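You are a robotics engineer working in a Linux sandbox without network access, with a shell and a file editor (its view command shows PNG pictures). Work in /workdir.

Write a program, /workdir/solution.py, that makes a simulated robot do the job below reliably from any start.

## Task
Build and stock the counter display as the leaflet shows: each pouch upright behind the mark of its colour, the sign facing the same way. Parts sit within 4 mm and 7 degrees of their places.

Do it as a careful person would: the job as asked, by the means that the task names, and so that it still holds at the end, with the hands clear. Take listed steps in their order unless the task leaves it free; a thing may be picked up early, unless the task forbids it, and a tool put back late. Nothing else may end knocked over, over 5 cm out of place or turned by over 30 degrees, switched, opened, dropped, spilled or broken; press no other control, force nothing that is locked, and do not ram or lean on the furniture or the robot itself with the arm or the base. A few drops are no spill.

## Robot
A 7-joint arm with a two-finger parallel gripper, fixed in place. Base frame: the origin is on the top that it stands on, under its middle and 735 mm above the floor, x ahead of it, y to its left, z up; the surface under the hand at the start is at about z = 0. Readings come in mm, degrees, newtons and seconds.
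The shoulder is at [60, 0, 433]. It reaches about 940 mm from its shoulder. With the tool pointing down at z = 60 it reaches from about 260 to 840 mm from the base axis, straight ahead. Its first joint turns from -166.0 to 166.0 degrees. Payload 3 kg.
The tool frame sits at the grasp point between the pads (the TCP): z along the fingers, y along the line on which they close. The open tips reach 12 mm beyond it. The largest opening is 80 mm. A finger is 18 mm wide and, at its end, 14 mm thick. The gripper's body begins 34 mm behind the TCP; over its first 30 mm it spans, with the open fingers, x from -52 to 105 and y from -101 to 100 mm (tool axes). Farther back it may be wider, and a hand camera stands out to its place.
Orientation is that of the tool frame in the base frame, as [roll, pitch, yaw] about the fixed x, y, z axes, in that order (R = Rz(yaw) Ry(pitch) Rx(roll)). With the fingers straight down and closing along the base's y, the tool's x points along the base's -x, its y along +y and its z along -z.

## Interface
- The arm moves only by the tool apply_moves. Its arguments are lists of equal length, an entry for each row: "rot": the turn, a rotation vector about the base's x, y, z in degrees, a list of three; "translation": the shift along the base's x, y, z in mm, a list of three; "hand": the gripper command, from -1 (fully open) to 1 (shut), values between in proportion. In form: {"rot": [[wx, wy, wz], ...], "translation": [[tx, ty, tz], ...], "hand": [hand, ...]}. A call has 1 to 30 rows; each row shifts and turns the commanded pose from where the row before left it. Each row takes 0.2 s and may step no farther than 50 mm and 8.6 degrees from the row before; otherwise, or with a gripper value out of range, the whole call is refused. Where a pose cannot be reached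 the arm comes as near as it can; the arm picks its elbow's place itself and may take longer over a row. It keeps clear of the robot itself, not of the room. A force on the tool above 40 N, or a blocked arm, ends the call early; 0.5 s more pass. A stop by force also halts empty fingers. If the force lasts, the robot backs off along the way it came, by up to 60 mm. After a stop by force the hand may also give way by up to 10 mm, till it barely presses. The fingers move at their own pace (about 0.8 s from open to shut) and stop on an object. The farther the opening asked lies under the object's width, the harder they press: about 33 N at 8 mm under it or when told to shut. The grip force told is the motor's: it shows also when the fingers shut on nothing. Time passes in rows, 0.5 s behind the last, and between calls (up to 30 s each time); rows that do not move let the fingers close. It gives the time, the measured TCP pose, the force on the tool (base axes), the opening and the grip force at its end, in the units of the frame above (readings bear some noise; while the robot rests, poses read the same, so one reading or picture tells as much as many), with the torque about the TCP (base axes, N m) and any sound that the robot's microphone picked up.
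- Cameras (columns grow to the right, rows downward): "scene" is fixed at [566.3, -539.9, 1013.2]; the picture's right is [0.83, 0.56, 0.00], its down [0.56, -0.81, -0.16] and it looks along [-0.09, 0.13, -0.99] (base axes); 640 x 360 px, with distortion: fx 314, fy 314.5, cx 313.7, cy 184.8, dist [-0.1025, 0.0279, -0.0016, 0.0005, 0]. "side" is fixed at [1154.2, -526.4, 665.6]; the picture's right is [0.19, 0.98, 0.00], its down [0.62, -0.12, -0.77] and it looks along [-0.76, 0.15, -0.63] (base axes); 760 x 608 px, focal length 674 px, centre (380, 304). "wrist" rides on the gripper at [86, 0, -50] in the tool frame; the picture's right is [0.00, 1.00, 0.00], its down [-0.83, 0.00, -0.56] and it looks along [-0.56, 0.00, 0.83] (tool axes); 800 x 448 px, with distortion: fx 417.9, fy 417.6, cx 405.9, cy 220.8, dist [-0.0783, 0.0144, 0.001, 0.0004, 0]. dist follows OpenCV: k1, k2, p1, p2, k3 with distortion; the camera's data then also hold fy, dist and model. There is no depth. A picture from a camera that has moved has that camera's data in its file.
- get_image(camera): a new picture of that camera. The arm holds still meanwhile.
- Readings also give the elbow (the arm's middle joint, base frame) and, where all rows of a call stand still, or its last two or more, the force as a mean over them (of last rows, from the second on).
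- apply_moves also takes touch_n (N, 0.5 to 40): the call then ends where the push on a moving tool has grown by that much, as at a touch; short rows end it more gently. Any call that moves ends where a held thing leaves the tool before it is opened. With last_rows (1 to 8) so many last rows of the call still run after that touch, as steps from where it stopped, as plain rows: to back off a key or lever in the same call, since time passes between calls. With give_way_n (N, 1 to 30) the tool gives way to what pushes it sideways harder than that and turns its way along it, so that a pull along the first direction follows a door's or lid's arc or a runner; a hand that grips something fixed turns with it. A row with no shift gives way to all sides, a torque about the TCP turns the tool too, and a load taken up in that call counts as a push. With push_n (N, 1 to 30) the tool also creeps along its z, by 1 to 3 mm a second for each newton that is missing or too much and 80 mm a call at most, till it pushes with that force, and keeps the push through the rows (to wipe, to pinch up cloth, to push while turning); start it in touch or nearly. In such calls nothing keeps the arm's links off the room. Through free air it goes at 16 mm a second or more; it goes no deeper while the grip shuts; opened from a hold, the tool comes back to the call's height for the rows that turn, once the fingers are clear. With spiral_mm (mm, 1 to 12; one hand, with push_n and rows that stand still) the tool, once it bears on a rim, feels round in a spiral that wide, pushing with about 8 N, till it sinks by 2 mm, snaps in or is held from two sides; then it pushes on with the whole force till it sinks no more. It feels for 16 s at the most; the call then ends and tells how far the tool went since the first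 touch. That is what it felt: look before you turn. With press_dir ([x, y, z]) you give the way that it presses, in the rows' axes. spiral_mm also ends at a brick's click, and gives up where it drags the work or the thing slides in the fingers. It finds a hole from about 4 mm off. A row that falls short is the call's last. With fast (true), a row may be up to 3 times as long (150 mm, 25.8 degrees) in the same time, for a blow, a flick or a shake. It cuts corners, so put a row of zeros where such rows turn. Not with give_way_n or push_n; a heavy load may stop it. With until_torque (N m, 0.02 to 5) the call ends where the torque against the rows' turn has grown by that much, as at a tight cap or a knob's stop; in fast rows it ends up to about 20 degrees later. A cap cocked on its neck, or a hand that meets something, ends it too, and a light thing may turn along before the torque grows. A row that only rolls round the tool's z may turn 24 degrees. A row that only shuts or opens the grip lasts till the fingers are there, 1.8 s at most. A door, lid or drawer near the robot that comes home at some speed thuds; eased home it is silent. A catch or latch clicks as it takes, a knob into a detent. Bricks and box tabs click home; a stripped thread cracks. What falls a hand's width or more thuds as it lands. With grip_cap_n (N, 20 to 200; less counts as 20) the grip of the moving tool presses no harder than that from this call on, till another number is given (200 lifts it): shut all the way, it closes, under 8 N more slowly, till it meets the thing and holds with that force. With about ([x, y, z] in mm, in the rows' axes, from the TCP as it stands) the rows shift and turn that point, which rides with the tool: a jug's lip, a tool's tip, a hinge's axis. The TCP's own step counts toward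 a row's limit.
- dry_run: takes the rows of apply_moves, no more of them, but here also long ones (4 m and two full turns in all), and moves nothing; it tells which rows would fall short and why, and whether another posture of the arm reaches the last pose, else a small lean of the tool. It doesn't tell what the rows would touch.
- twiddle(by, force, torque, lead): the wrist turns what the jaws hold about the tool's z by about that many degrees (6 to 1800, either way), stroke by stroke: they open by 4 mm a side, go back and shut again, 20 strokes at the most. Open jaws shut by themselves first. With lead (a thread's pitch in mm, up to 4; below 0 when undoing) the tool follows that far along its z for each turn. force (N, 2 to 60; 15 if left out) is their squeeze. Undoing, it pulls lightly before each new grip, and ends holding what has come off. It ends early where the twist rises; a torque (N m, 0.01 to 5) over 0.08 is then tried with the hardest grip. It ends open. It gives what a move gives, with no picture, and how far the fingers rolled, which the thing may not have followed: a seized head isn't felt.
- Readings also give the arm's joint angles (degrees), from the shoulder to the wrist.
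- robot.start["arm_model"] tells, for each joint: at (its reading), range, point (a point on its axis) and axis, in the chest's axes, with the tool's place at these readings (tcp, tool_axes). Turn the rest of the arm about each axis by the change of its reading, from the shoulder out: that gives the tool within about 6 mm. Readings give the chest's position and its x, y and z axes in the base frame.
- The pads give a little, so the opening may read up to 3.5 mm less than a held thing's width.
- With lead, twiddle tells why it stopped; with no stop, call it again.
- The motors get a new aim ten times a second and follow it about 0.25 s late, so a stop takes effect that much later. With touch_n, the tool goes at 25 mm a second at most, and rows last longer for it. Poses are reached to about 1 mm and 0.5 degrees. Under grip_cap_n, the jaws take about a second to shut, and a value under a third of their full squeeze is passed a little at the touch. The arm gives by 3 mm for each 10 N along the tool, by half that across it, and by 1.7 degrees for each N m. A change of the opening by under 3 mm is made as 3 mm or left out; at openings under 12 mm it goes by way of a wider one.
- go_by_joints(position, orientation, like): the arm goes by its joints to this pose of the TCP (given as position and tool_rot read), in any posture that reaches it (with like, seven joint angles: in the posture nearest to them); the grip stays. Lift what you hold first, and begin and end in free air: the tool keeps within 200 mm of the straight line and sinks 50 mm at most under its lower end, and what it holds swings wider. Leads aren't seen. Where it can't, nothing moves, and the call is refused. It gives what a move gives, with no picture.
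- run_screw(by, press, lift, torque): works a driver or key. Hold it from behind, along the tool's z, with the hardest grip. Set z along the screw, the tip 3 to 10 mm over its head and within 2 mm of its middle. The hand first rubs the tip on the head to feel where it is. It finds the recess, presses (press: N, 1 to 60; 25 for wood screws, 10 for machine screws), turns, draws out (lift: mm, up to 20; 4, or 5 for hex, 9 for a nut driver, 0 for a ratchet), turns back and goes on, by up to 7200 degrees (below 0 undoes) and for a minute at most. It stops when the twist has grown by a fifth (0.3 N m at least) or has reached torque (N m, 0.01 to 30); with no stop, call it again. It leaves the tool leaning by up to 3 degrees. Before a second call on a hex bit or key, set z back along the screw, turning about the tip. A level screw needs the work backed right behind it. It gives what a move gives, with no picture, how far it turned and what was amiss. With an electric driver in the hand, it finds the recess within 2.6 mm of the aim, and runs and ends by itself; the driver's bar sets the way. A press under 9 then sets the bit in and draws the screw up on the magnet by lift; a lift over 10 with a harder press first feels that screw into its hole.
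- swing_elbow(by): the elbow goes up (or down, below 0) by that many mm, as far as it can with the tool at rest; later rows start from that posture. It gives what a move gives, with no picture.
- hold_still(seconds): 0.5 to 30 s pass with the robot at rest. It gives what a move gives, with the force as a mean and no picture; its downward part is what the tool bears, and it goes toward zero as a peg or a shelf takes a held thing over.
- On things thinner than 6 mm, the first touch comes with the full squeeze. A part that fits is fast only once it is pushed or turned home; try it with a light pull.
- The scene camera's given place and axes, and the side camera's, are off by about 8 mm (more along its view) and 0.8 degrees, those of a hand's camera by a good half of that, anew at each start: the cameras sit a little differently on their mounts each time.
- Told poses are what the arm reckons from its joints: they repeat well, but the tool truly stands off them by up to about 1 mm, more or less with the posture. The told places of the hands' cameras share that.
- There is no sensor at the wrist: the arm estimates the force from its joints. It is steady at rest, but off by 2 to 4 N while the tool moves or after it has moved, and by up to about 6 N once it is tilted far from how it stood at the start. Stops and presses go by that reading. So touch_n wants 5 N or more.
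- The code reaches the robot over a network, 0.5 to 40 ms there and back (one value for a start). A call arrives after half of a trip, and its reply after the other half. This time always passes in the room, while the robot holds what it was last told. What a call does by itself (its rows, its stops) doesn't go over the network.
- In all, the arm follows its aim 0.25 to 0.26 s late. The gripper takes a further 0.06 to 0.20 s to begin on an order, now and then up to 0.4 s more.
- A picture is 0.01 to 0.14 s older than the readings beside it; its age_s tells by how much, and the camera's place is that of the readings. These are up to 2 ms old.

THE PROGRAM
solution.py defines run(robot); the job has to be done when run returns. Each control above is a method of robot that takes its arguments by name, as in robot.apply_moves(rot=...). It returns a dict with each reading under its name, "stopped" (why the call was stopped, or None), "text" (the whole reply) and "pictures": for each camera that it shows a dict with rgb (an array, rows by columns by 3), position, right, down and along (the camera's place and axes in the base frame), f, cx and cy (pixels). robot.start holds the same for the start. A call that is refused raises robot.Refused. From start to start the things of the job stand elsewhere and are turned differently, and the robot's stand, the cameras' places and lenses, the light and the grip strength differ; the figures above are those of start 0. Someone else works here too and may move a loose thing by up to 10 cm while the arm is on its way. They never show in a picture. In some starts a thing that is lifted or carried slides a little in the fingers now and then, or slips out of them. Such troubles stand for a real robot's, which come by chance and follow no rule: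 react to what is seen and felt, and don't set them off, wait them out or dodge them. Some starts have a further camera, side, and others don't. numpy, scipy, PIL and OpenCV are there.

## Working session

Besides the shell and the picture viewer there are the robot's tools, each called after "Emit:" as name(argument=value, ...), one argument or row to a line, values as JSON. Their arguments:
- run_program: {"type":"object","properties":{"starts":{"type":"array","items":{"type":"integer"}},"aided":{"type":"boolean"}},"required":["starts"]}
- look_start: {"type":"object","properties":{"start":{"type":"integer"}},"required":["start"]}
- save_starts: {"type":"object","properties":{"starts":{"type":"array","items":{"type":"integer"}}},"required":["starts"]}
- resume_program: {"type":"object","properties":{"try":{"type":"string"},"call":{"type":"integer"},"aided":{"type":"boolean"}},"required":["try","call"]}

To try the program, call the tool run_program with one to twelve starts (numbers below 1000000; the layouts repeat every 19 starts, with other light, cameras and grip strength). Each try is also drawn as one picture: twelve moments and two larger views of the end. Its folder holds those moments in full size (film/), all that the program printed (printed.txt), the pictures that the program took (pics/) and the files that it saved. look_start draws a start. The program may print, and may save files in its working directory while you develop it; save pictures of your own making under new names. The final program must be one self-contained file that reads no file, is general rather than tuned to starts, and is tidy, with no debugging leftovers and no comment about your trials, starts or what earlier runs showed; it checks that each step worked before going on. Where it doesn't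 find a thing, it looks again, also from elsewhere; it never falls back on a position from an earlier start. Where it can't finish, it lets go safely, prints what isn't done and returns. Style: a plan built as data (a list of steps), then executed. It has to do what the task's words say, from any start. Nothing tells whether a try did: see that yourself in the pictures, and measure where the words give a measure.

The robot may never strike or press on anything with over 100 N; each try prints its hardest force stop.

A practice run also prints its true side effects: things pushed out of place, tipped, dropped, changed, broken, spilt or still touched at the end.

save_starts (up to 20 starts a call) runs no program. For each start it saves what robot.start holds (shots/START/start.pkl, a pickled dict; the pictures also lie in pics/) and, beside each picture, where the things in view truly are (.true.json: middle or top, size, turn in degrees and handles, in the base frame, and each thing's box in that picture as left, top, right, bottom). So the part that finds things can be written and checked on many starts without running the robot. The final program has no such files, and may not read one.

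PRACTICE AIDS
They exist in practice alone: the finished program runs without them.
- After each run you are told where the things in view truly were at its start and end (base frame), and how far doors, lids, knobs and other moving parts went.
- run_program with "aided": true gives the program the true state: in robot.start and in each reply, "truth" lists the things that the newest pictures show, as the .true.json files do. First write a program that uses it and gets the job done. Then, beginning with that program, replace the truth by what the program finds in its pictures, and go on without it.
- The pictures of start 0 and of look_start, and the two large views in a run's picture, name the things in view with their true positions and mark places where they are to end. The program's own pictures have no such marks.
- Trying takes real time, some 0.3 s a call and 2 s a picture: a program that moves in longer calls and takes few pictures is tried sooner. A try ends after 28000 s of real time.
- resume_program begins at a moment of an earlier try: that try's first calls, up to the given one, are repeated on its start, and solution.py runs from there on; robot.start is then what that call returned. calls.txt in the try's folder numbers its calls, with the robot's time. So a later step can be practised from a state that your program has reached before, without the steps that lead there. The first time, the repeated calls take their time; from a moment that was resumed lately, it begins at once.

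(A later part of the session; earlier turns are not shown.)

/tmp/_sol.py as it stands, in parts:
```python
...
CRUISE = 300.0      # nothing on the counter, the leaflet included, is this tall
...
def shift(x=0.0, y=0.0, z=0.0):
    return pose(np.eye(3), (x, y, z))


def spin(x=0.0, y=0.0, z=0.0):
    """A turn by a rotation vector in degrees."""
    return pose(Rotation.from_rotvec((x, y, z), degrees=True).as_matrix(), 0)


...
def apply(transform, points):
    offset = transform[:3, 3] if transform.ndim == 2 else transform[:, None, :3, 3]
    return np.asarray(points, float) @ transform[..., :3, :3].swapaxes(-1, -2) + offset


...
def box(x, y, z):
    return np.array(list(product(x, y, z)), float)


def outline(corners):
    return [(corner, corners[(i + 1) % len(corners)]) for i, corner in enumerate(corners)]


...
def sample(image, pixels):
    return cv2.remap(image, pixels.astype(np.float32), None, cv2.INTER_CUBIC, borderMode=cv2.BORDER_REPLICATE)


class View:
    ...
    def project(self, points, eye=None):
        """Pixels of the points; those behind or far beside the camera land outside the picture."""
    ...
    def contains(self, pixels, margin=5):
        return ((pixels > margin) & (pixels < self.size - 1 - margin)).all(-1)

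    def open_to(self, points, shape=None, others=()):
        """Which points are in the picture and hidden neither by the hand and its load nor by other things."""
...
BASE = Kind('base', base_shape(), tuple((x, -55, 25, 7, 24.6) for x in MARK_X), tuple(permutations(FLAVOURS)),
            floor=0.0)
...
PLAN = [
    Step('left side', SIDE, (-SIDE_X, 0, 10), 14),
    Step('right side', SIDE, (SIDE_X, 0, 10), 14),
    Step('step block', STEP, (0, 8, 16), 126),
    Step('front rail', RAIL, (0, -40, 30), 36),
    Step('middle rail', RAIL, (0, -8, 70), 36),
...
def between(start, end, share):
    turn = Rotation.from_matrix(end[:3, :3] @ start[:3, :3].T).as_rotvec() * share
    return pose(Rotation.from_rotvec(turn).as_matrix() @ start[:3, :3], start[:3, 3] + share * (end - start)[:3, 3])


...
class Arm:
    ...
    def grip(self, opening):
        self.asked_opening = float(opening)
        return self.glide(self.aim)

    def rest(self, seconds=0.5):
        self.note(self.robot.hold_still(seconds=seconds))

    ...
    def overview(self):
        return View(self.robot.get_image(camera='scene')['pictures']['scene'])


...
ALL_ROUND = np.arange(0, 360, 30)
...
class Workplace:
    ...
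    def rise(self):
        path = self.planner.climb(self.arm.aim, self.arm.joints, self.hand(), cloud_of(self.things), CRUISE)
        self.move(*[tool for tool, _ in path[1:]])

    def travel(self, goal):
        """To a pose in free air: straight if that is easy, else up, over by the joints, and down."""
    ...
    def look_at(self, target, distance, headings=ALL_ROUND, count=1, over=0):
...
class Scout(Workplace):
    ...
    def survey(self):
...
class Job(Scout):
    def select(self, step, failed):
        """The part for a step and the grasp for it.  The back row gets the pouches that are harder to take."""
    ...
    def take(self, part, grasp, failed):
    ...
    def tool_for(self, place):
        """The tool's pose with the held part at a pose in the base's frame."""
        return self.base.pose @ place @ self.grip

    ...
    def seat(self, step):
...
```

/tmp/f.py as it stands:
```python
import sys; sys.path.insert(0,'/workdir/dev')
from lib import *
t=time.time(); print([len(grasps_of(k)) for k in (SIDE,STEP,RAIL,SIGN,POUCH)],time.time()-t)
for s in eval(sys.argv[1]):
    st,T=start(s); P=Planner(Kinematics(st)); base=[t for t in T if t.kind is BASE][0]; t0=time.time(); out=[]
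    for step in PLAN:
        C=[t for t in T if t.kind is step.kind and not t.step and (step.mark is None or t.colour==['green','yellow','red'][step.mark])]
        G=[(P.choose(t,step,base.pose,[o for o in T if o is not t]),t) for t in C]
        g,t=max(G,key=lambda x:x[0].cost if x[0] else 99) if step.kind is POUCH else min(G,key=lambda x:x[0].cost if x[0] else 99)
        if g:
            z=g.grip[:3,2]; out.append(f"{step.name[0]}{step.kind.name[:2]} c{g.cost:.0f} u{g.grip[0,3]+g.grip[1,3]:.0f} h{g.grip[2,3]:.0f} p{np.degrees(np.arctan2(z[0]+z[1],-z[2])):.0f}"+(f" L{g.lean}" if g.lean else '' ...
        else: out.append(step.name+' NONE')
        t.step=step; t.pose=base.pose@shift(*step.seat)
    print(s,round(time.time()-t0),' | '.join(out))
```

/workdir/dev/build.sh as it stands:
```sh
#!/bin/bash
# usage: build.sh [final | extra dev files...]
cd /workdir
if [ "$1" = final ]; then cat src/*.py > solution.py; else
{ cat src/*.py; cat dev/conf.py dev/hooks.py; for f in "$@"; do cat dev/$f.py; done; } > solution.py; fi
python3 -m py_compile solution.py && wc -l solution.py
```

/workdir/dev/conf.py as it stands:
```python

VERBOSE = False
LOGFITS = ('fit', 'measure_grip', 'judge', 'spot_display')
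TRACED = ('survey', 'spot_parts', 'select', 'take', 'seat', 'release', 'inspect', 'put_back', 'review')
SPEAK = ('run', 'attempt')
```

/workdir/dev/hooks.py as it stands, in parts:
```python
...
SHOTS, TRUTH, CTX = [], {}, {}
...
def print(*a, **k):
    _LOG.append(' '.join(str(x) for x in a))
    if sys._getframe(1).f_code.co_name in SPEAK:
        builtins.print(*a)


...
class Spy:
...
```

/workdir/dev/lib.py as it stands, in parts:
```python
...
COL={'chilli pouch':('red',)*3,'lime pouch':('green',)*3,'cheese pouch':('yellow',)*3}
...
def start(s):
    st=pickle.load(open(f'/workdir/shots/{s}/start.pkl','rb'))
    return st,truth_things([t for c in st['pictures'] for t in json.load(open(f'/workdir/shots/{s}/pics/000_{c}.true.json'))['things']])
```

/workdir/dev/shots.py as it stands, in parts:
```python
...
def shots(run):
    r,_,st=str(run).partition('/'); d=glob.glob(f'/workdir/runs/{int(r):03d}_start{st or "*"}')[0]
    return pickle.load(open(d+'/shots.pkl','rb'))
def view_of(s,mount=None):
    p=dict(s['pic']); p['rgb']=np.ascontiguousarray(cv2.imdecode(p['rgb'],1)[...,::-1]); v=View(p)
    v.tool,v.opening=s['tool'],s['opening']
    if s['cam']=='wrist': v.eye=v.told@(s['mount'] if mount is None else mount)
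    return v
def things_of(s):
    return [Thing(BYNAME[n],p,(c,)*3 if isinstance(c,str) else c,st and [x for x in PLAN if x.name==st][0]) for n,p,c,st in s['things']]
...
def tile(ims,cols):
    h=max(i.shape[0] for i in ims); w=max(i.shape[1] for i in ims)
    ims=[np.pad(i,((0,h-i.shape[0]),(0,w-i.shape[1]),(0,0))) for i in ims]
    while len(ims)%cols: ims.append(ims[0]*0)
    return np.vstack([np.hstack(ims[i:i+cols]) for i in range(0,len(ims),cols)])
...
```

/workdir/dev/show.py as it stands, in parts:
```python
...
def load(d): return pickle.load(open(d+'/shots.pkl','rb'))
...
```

View /tmp/v.png

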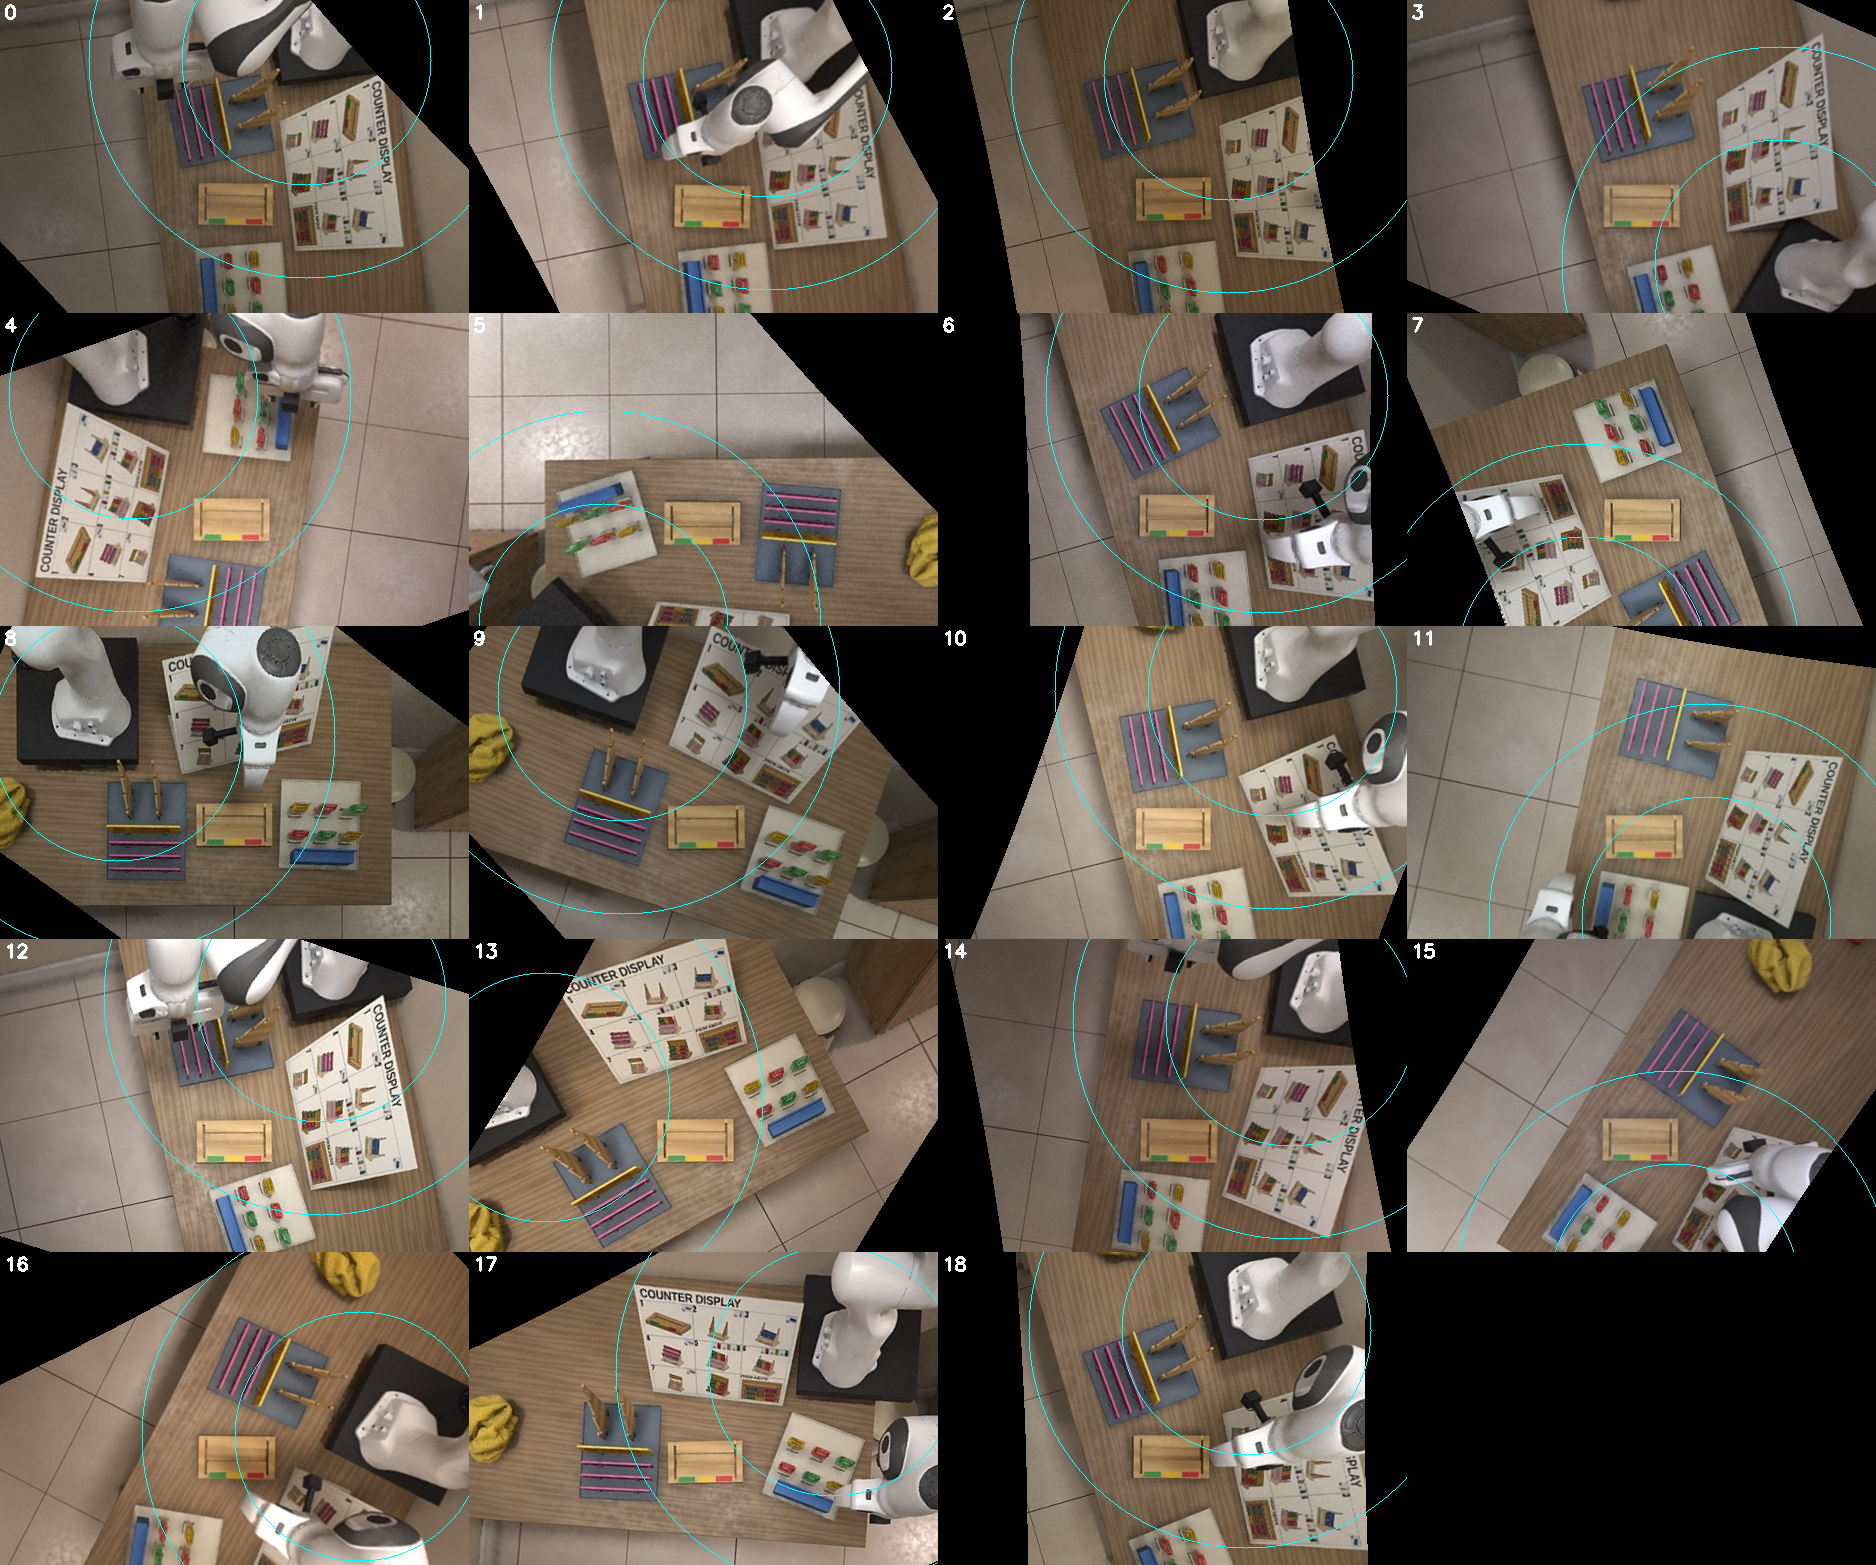

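```bash
cd /workdir; n=$(grep -n "select back middle" runs/016_start15/log.txt | head -1 | cut -d: -f1); sed -n "$((n-6)),$((n+48))p" runs/016_start15/log.txt | cut -c1-170; python3 - <<'E'
import json
for t in json.load(open('/workdir/shots/8/pics/000_scene.true.json'))['things']:
    if 'pouch' not in t['name'] or 'tray' in t['name']: print({k:v for k,v in t.items() if k!='box'})
E
```

```text
    held lime pouch v77 off [ 2.18  0.63 -0.  ] tilt 0 o=1.0
    fit fit ['base'] v[77] d=[ 0.25  0.2  -0.56 -0.02  0.01 -0.03] s=1.00 n=171 ends=0.98
[390] t=668.7 release
[392] t=670.9 inspect
    fit fit ['base'] v[78, 79] d=[-0.59 -0.01 -0.52 -0.03  0.04 -0.02] s=0.90 n=344 ends=0.89
    fit judge ['pouch'] v[78, 79] d=[ 1.55  1.28 -0.16 -1.18  0.55 -0.6 ] s=0.84 n=51 ends=0.74
[402] t=689.9 select back middle pouch
    grasp [ 0.    0.   94.92] z [ 0.26  0.   -0.97] x [-0.97  0.   -0.26] lean 0 cost 4.2 at [316.82 103.82   6.54] seat [ 0.  9. 64.] cpu 4.3
[402] t=689.9 take
    fit fit ['pouch'] v[80, 81] d=[-0.36 -0.11  0.2  -0.05  0.02 -0.65] s=0.60 n=82 ends=0.47
    fit fit ['pouch'] v[82] d=[-0.1   0.57 -0.06 -0.02 -0.04 -0.35] s=0.65 n=72 ends=0.20
    held cheese pouch v83 off [ 1.43 -0.09  0.62] tilt 0 o=1.1
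[423] t=729.3 seat back middle pouch
    held cheese pouch v84 off [ 0.89 -1.04  1.12] tilt 0 o=1.1
    fit fit ['base'] v[84] d=[-0.08 -0.91 -0.4  -0.02 -0.06  0.06] s=1.00 n=52 ends=0.92
    held cheese pouch v85 off [ 0.89 -0.55  1.52] tilt 0 o=1.1
    fit fit ['base'] v[85] d=[ 0.15  0.16 -0.37 -0.03  0.02  0.  ] s=0.99 n=81 ends=0.92
  [438] apply_moves t=746.2 p=[548.8, -3.3, 239.7] F=[0.2, 0.7, 8.3] o=1.1 j=[-2, 9, 0, 140, 30, 31, -104] stop=stopped in row 5: the force on the tool changed by as much
    held cheese pouch v86 off [ 1.   -1.33  1.41] tilt 1 o=1.1
    fit fit ['base'] v[86] d=[ 0.03 -0.   -0.35 -0.02  0.05 -0.01] s=1.00 n=85 ends=0.92
  [445] apply_moves t=751.7 p=[550.1, -3.7, 240.7] F=[-0.2, -1.2, 6.8] o=1.1 j=[-2, 9, 0, 140, 29, 32, -104] stop=stopped in row 5: the force on the tool changed by as mu
    held cheese pouch v87 off [ 0.78 -0.61  1.02] tilt 0 o=1.1
    fit fit ['base'] v[87] d=[ 0.02 -0.23 -0.21 -0.03  0.09  0.  ] s=1.00 n=78 ends=0.88
  [453] apply_moves t=758.2 p=[548.9, -7.1, 240.9] F=[-1.1, 0.1, 5.3] o=1.1 j=[-3, 9, 0, 140, 30, 32, -105] stop=stopped in row 6: the force on the tool changed by as muc
    held cheese pouch v88 off [ 0.98 -0.83  0.81] tilt 1 o=1.1
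EVENT     moved v88 call 455 lime pouch [564.0, 50.0, 107.0] yaw -104.0 tilt 3 from [564.0, 51.0, 107.0] yaw -104.0
    fit fit ['base'] v[88] d=[-0.13  0.27 -0.52  0.02  0.04 -0.02] s=1.00 n=76 ends=0.83
  [459] apply_moves t=763.4 p=[548.8, -0.6, 241.6] F=[-0.9, -0.4, 5.1] o=1.1 j=[-2, 9, 0, 140, 30, 31, -104] stop=stopped in row 6: the force on the tool changed by as mu
    held cheese pouch v89 off [ 1.58 -0.91  1.32] tilt 1 o=1.1
    fit fit ['base'] v[89] d=[ 0.11 -0.16 -0.39 -0.03  0.01  0.04] s=1.00 n=78 ends=0.88
  [465] apply_moves t=768.1 p=[547.9, -5.9, 242.8] F=[-0.2, 1.1, 5.1] o=1.1 j=[-3, 8, 0, 140, 29, 32, -104] stop=stopped in row 4: the force on the tool changed by as muc
    held cheese pouch v90 off [ 1.66 -1.18  0.73] tilt 0 o=1.1
    fit fit ['base'] v[90] d=[-0.14  0.1  -0.38 -0.03  0.05 -0.05] s=1.00 n=78 ends=0.88
  [472] apply_moves t=773.7 p=[550.9, -1.1, 243.4] F=[-0.7, 0.9, 5.3] o=1.1 j=[-3, 9, 0, 140, 29, 32, -104] stop=stopped in row 5: the force on the tool changed by as muc
    held cheese pouch v91 off [ 1.15 -0.76  1.42] tilt 1 o=1.1
    fit fit ['base'] v[91] d=[ 0.38  0.16 -0.46 -0.01  0.03  0.03] s=1.00 n=77 ends=0.89
  [478] apply_moves t=778.8 p=[548.0, -8.8, 243.9] F=[-0.7, -0.6, 4.1] o=1.1 j=[-3, 8, 0, 140, 29, 32, -104] stop=stopped in row 5: the force on the tool changed by as mu
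    held cheese pouch v92 off [ 1.01 -0.62  0.82] tilt 1 o=1.1
    fit fit ['base'] v[92] d=[-0.22 -0.22 -0.62 -0.01 -0.01 -0.04] s=1.00 n=78 ends=0.88
  [483] apply_moves t=783.2 p=[550.5, 2.5, 243.2] F=[-1.3, 0.5, 3.3] o=1.1 j=[-2, 9, 1, 140, 29, 31, -103] stop=stopped in row 5: the force on the tool changed by as much
    held cheese pouch v93 off [ 1.36 -0.52  0.52] tilt 1 o=1.1
    fit fit ['base'] v[93] d=[ 0.15 -0.14 -0.37 -0.02  0.01  0.03] s=1.00 n=74 ends=0.88
Setback: the back middle pouch will not go in
[486] t=785.1 survey
    held cheese pouch v94 off [ 2.5  -0.63  1.14] tilt 22 o=1.1
    fit spot_display ['base'] v[94] d=[-0.47 -0.53  0.11  0.23  0.4   0.41] s=0.97 n=171 ends=0.98
    fit spot_display ['base'] v[94] d=[ -1.09 -17.21   7.56   0.52  -0.41   0.3 ] s=0.36 n=165 ends=0.27
    fit spot_display ['base'] v[94] d=[  1.52 -18.48   1.76  -0.05  -0.03   0.06] s=0.37 n=117 ends=0.22
    fit spot_display ['base'] v[94] d=[-1.08  8.93 -3.33 -0.27 -0.24  0.15] s=0.36 n=98 ends=0.27
    held cheese pouch v95 off [0.93 0.7  0.9 ] tilt 23 o=1.1
    held cheese pouch v96 off [ 2.47 -1.03  1.2 ] tilt 23 o=1.1
    fit fit ['base'] v[95, 96] d=[ 0.58 -0.75 -0.02 -0.31  0.09 -0.07] s=0.95 n=251 ends=0.99
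    lead [307.91 203.55  51.71] of [(1.0, 376, 157), (1.0, 264, 164), (1.0, 269, 276), (1.0, 323, 217), (1.0, 723, -227)]
    held cheese pouch v97 off [1.57 1.14 0.52] tilt 23 o=1.1
    held cheese pouch v98 off [0.35 0.25 0.62] tilt 23 o=1.1
{'name': 'display base', 'centre': [435.0, -295.0, 12.0], 'size': [236.0, 132.0, 24.0], 'yaw': 0.0, 'tilt': 0, 'foot_top_z': [0.0, 24.0]}
{'name': 'display side', 'centre': [111.0, -221.0, 90.0], 'size': [6.0, 106.0, 168.0], 'yaw': -1.0, 'tilt': 0, 'foot_top_z': [6.0, 174.0]}
{'name': 'display side', 'centre': [201.0, -222.0, 90.0], 'size': [6.0, 106.0, 168.0], 'yaw': -1.0, 'tilt': 0, 'foot_top_z': [6.0, 174.0]}
{'name': 'blue step block', 'centre': [703.0, -400.0, 37.0], 'size': [181.0, 38.0, 62.0], 'yaw': -2.0, 'tilt': 0, 'foot_top_z': [6.0, 68.0]}
{'name': 'pink rail', 'centre': [158.0, -434.0, 24.0], 'size': [220.0, 6.0, 36.0], 'yaw': -1.0, 'tilt': 0, 'foot_top_z': [6.0, 42.0]}
{'name': 'pink rail', 'centre': [158.0, -394.0, 24.0], 'size': [220.0, 6.0, 36.0], 'yaw': -1.0, 'tilt': 0, 'foot_top_z': [6.0, 42.0]}
{'name': 'pink rail', 'centre': [159.0, -354.0, 24.0], 'size': [220.0, 6.0, 36.0], 'yaw': -1.0, 'tilt': 0, 'foot_top_z': [6.0, 42.0]}
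{'name': 'yellow sign board', 'centre': [159.0, -314.0, 40.0], 'size': [220.0, 6.0, 68.0], 'yaw': -1.0, 'tilt': 0, 'foot_top_z': [6.0, 74.0]}
{'name': 'counter display leaflet', 'centre': [454.0, 12.0, 133.0], 'size': [420.0, 193.0, 265.0], 'yaw': 13.0, 'tilt': 0, 'foot_top_z': [0.0, 265.0]}
{'name': 'pouch tray', 'centre': [706.0, -292.0, 13.0], 'size': [250.0, 280.0, 26.0], 'yaw': -2.0, 'tilt': 0, 'foot_top_z': [0.0, 26.0]}
```

```bash
cd /workdir; python3 dev/shots.py 16/15 2 1 0 85 86 92 93; grep -n "^43[0-9]\|^44[0-9]" runs/016_start15/calls.txt | cut -c1-260; python3 - <<'E'
import sys; sys.path.insert(0,'dev')
from shots import *
S=shots('16/15')
for n in (85,86,88,92,93):
    s=S[n]; B=[t for t in things_of(s) if t.kind is BASE][0].pose
    print(n,'tool',(inv(B)@s['tool'])[:3,3],(inv(B)@s['tool'])[:3,2],(inv(B)@s['tool'])[:3,0],[(t['name'][:5],apply(inv(B),t['centre']).round(1),t['tilt']) for t in s['truth'] if t['name'] in COL and np.linalg.norm(apply(inv(B),t['centre'])[:2])<120])
E
```

```text
430:430 739.8 s apply_moves
431:431 740.9 s hold_still
432:432 740.9 s get_image
433:433 741.7 s apply_moves
434:434 742.5 s apply_moves
435:435 743.2 s apply_moves
436:436 743.9 s apply_moves
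437:437 744.6 s apply_moves
438:438 746.2 s apply_moves
439:439 747.2 s hold_still
440:440 747.2 s get_image
441:441 748.1 s apply_moves
442:442 748.8 s apply_moves
443:443 749.5 s apply_moves
444:444 750.2 s apply_moves
445:445 751.7 s apply_moves
446:446 752.7 s hold_still
447:447 752.8 s get_image
448:448 753.6 s apply_moves
449:449 754.3 s apply_moves
85 tool [ -0.     9.24 244.8 ] [-0.26  0.   -0.97] [ 0.97  0.   -0.26] [('chees', array([ -0.9,  10. , 197.4]), 0), ('lime ', array([-55.9,  11.1, 107.5]), 0)]
86 tool [  0.67   8.51 239.88] [-0.26  0.   -0.97] [ 0.97  0.   -0.26] [('chees', array([ -0.4,  10. , 192.4]), 1), ('lime ', array([-56.2,  11. , 105.4]), 1)]
88 tool [  3.43  10.12 241.32] [-0.26  0.   -0.96] [ 0.96  0.   -0.26] [('chees', array([  2.3,  11. , 193.2]), 1), ('lime ', array([-55.3,  11.5, 107.1]), 3)]
92 tool [  5.44   9.38 244.57] [-0.26  0.   -0.97] [ 0.97  0.   -0.26] [('chees', array([  4.5,  10.2, 196.5]), 1), ('lime ', array([-54.2,  10.4, 109.4]), 5)]
93 tool [ -5.82   9.16 244.02] [-0.26 -0.   -0.96] [ 0.96  0.   -0.26] [('chees', array([ -7.4,   9.5, 195.6]), 1), ('lime ', array([-58.3,  11.6, 107.6]), 0)]
```

View /tmp/v.png

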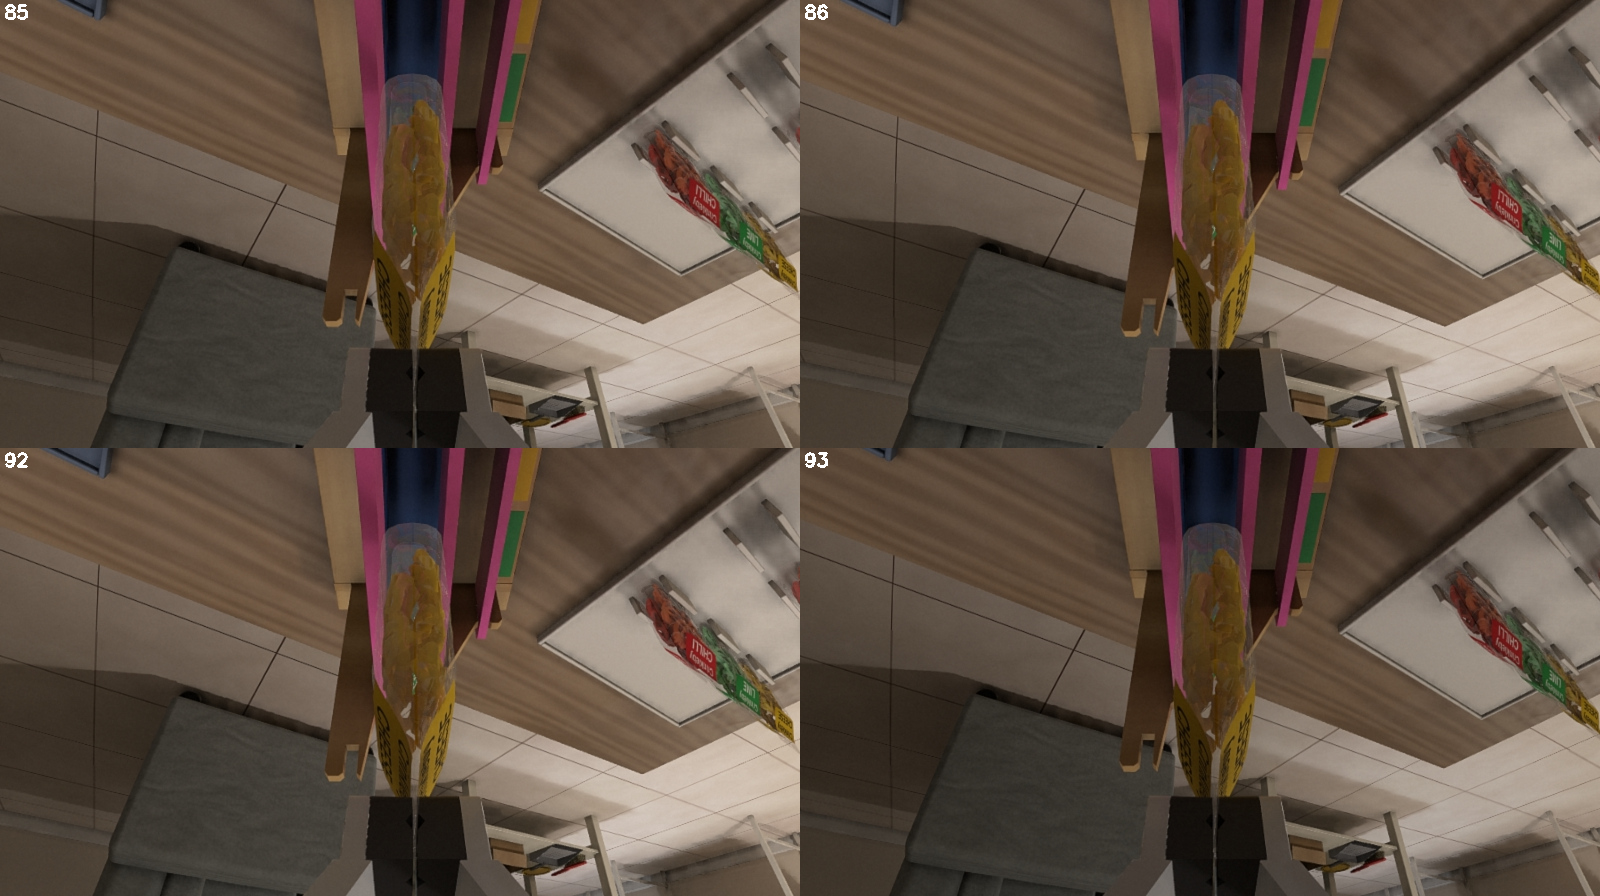

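```bash
cd /workdir; python3 - <<'E'
import sys; sys.path.insert(0,'dev')
from shots import *
ims=[]
for run in ('16/0','16/5','16/17'):
    S=shots(run); m=S[20]['mount']
    L=[t for s in S for t in s['truth'] if 'leaflet' in t['name']][0]; print(L)
    P=shift(*L['centre'][:2])@spin(z=L['yaw'])
    c=[]
    for i,s in enumerate(S[:30]):
        v=view_of(s,m); px=v.project(apply(P,box((-210,0,210),(-96,0,96),(0,130,265))))
        if s['cam']=='wrist': c.append((v.contains(px).sum(),i))
    for _,i in sorted(c)[::-1][:2]:
        v=view_of(S[i],m); im=np.ascontiguousarray(v.rgb[...,::-1])
        for a,b in outline([(-210,-96.5,0),(210,-96.5,0),(210,96.5,265),(-210,96.5,265)]):
            px=v.project(apply(P,np.linspace(a,b,30)))
            cv2.polylines(im,[np.round(px).astype(np.int32)],False,(0,0,255),1)
        ims.append(im)
cv2.imwrite('/tmp/v.png',tile(ims,2))
E
```

```text
{'name': 'counter display leaflet', 'centre': [444.0, -18.0, 133.0], 'size': [420.0, 193.0, 265.0], 'yaw': -1.0, 'tilt': 0, 'foot_top_z': [0.0, 265.0]}
{'name': 'counter display leaflet', 'centre': [317.0, -276.0, 133.0], 'size': [420.0, 193.0, 265.0], 'yaw': 129.0, 'tilt': 0, 'foot_top_z': [0.0, 265.0]}
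{'name': 'counter display leaflet', 'centre': [55.0, -367.0, 133.0], 'size': [420.0, 193.0, 265.0], 'yaw': 88.0, 'tilt': 0, 'foot_top_z': [0.0, 265.0]}
```

View /tmp/v.png

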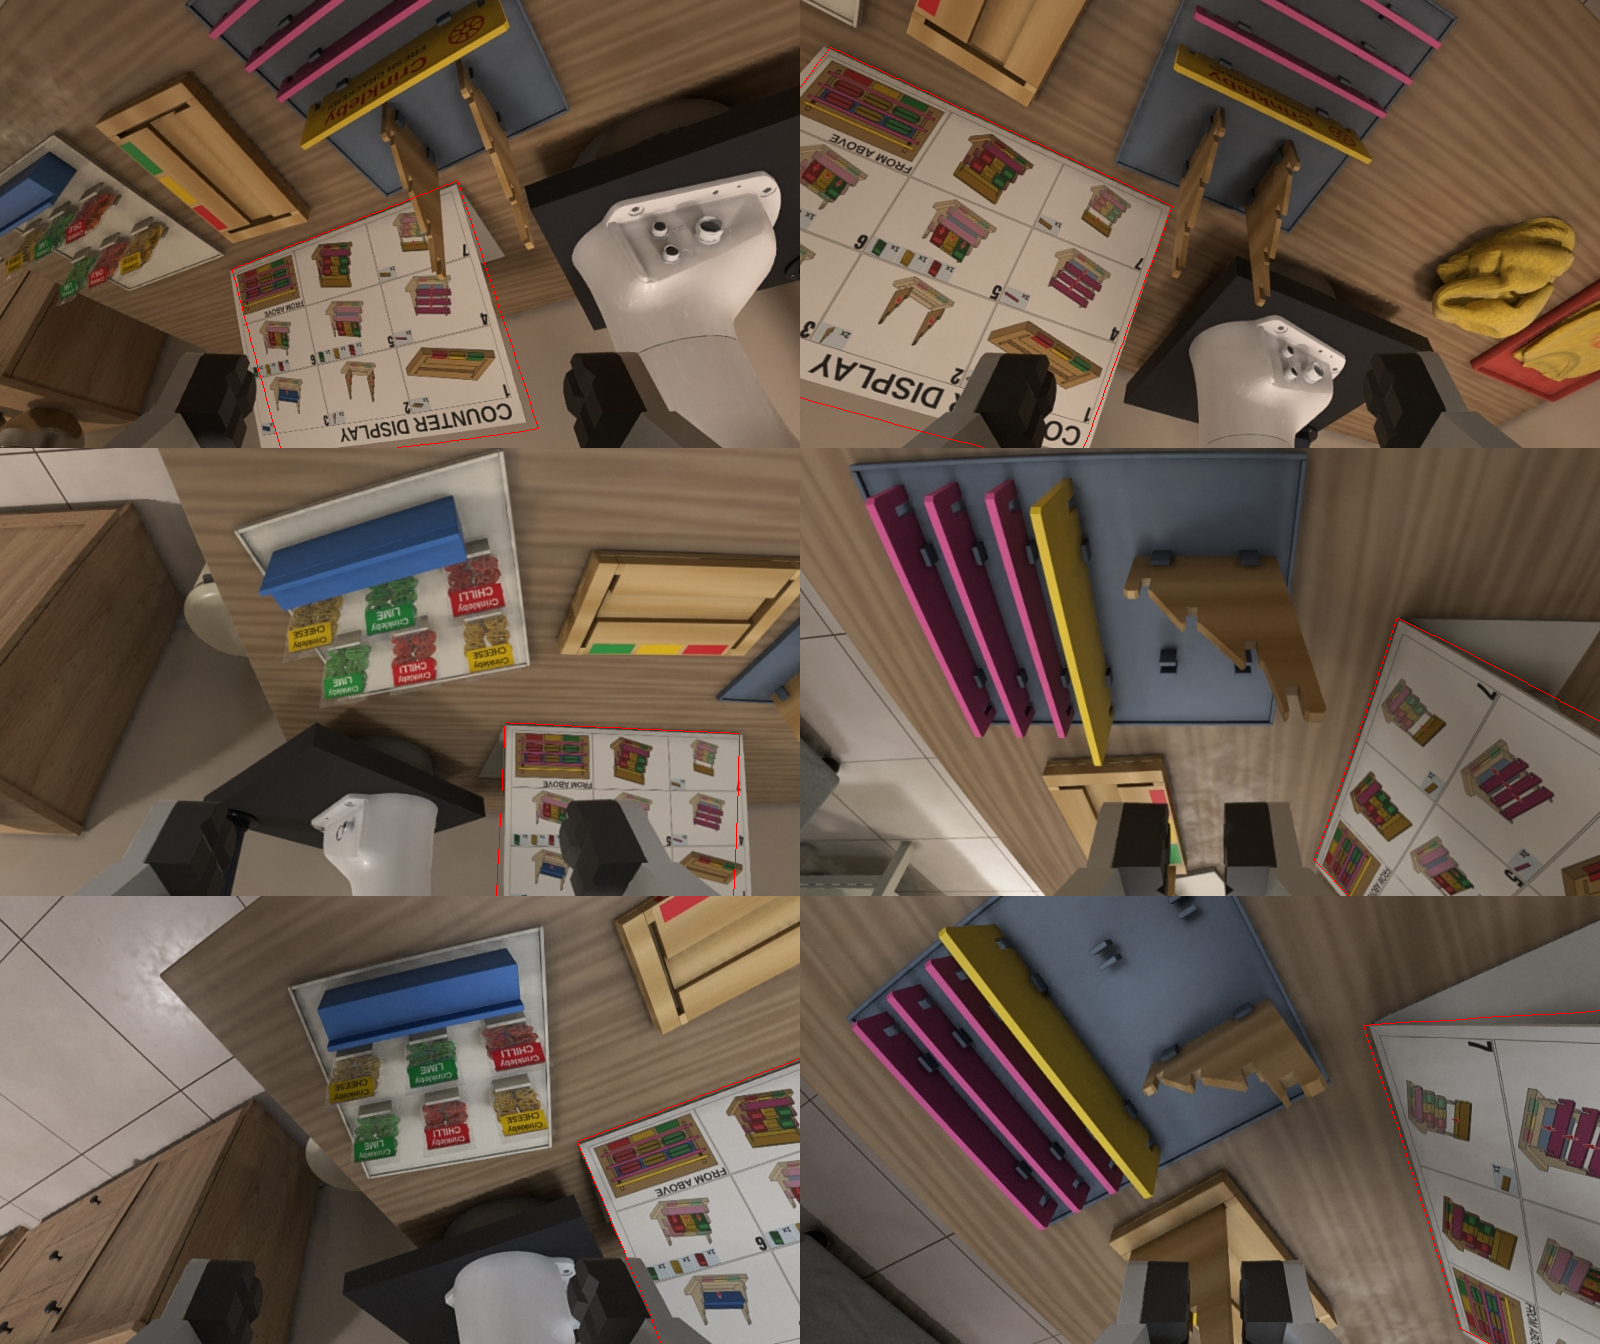

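```bash
cd /workdir; cat > dev/colours.py <<'E'
import sys; sys.path.insert(0,'/workdir/dev')
from shots import *
def stats(v,pts,others=()):
    pts=pts[v.open_to(pts,None,others)]
    if len(pts)<8: return None
    c=sample(v.smooth,v.project(pts)[None])[0].clip(0)+8
    return np.c_[np.log(c[:,0]/c[:,1]),np.log(c[:,1]/c[:,2]),np.log(c[:,1])]
for run in ['16/%d'%i for i in (0,1,2,3,4,5,6,11,15,16,17,18)]+['15/%d'%i for i in (7,8,9,10,12,13,14)]:
    S=shots(run); m=S[15]['mount']; T=things_of(S[15]); B=[t for t in T if t.kind is BASE][0].pose
    L=[t for s in S for t in s['truth'] if 'leaflet' in t['name']][0]; P=shift(*L['centre'][:2])@spin(z=L['yaw'])
    out={k:[] for k in ('table','paper','card')}
    for s in S[1:8]:
        if s['cam']!='wrist': continue
        v=view_of(s,m)
        ringp=np.array([(x,y,0) for x in range(-130,131,10) for y in (-80,80)]+[(x,y,0) for x in (-130,130) for y in range(-80,81,10)])
        t=stats(v,apply(B,ringp),T)
        if t is None: continue
        ref=np.median(t,0)
        p=stats(v,apply(P,[(x,-96.5+z*0.7,z) for x in range(-200,201,10) for z in range(5,200,10)]),T)
        c=stats(v,apply(B,box(range(-85,86,10),(-30,-20,40,50),(24,))))
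        out['table'].append(np.r_[ref,np.percentile(t[:,1]-ref[1],[10,90])])
        if p is not None: out['paper'].append(np.median(p,0)-ref)
        if c is not None: out['card'].append(np.median(c,0)-ref)
    print(run,*[f'{k} {np.median(o,0)}' for k,o in out.items()],'tsd',np.std(out['table'],0)[:3])
E
python3 dev/colours.py
```

```text
16/0 table [ 0.25  0.28  4.24 -0.05  0.07] paper [-0.12 -0.15  0.54] card [0.05 0.16 0.37] tsd [0.01 0.02 0.1 ]
16/1 table [ 0.19  0.21  4.55 -0.05  0.04] paper [-0.11 -0.13  0.42] card [0.02 0.15 0.45] tsd [0.01 0.02 0.12]
16/2 table [ 0.19  0.29  4.37 -0.05  0.04] paper [-0.12 -0.14  0.44] card [0.04 0.15 0.39] tsd [0.01 0.02 0.08]
16/3 table [ 0.24  0.22  4.43 -0.04  0.05] paper [-0.12 -0.15  0.48] card [0.04 0.15 0.34] tsd [0.01 0.02 0.17]
16/4 table [ 0.17  0.18  4.63 -0.05  0.04] paper [-0.12 -0.14  0.43] card [0.03 0.14 0.35] tsd [0.01 0.02 0.1 ]
16/5 table [ 0.18  0.21  4.51 -0.04  0.03] paper [-0.11 -0.14  0.16] card [0.03 0.16 0.35] tsd [0.01 0.02 0.06]
16/6 table [ 0.24  0.22  4.33 -0.05  0.05] paper [-0.12 -0.14  0.5 ] card [0.05 0.18 0.35] tsd [0.01 0.03 0.11]
16/11 table [ 0.18  0.23  4.69 -0.04  0.03] paper [-0.12 -0.15  0.42] card [0.03 0.16 0.37] tsd [0.01 0.01 0.08]
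16/15 table [ 0.2   0.2   4.35 -0.05  0.04] paper [-0.12 -0.15  0.58] card [0.03 0.15 0.46] tsd [0.01 0.02 0.16]
16/16 table [ 0.18  0.23  4.63 -0.06  0.05] paper [-0.12 -0.14  0.38] card [0.03 0.15 0.4 ] tsd [0.01 0.02 0.18]
16/17 table [ 0.14  0.15  4.55 -0.04  0.04] paper [-0.11 -0.13  0.42] card [0.04 0.17 0.35] tsd [0.01 0.01 0.13]
16/18 table [ 0.14  0.19  4.54 -0.05  0.03] paper [-0.12 -0.13  0.51] card [0.05 0.17 0.37] tsd [0.01 0.02 0.07]
15/7 table [ 0.15  0.21  4.8  -0.05  0.04] paper [-0.11 -0.13  0.32] card [0.03 0.16 0.35] tsd [0.01 0.02 0.12]
15/8 table [ 0.2   0.24  4.52 -0.03  0.03] paper [-0.12 -0.14  0.54] card [0.04 0.17 0.4 ] tsd [0.01 0.02 0.13]
15/9 table [ 0.18  0.21  4.37 -0.03  0.04] paper [-0.11 -0.12  0.42] card [0.05 0.18 0.39] tsd [0.01 0.02 0.13]
15/10 table [ 0.19  0.19  4.67 -0.04  0.03] paper [-0.11 -0.13  0.35] card [0.03 0.16 0.27] tsd [0.01 0.02 0.13]
15/12 table [ 0.19  0.22  4.54 -0.04  0.04] paper [-0.11 -0.14  0.51] card [0.03 0.16 0.4 ] tsd [0.01 0.01 0.23]
15/13 table [ 0.14  0.19  4.64 -0.04  0.04] paper [-0.12 -0.15  0.48] card [0.05 0.16 0.37] tsd [0.01 0.02 0.14]
15/14 table [ 0.23  0.25  4.41 -0.05  0.03] paper [-0.11 -0.15  0.53] card [0.04 0.15 0.44] tsd [0.01 0.02 0.11]
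```

```bash
cd /workdir; cp -r src src_016; cat > dev/dropdata.py <<'E'


def run(robot):
    job = CTX['job'] = Job(Spy(robot))
    rng = np.random.default_rng(int(abs(robot.start['position'][0] * 10)))
    order = {0: [0, 3, 6, 7, 12, 2], 1: [3, 4, 8, 9, 1, 10], 2: [2, 12, 11, 6, 0, 5]}[int(rng.integers(3))]
    try:
        job.survey()
        for k in order:
            step = PLAN[k]
            try:
                part, grasp = job.select(step, [])
                was = part.middle
                job.take(part, grasp, [])
                job.rise()
                goal = job.tool_for(shift(z=205 - step.seat[2]) @ grasp.seat)
                goal[2, 3] = max(goal[2, 3], job.arm.aim[2, 3])
                mid = between(job.arm.aim, goal, rng.uniform(0.3, 1.0))
                job.travel(mid)
                at = job.arm.tool[:3, 3] * (1, 1, 0) + (0, 0, 20)
                job.held = None
                job.arm.grip(40)
                job.arm.rest(2)
                first = len(SHOTS)
                job.look_at(at, 420, ALL_ROUND, count=3, over=CRUISE - 15)
                job.arm.overview()
                print('DROP', step.kind.name, part.colours[0], at, first, len(SHOTS))
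            except Trouble as t:
                print('trouble', t)
                job.arm.aim = job.arm.tool
                if job.held:
                    job.held = None
                    job.arm.grip(40)
    except Exception:
        print(traceback.format_exc()[-350:])
    open('log.txt', 'w').write('\n'.join(_LOG) + '\n')
    pickle.dump(SHOTS, open('shots.pkl', 'wb'))
E
dev/build.sh dropdata
```

```text
1650 solution.py
```

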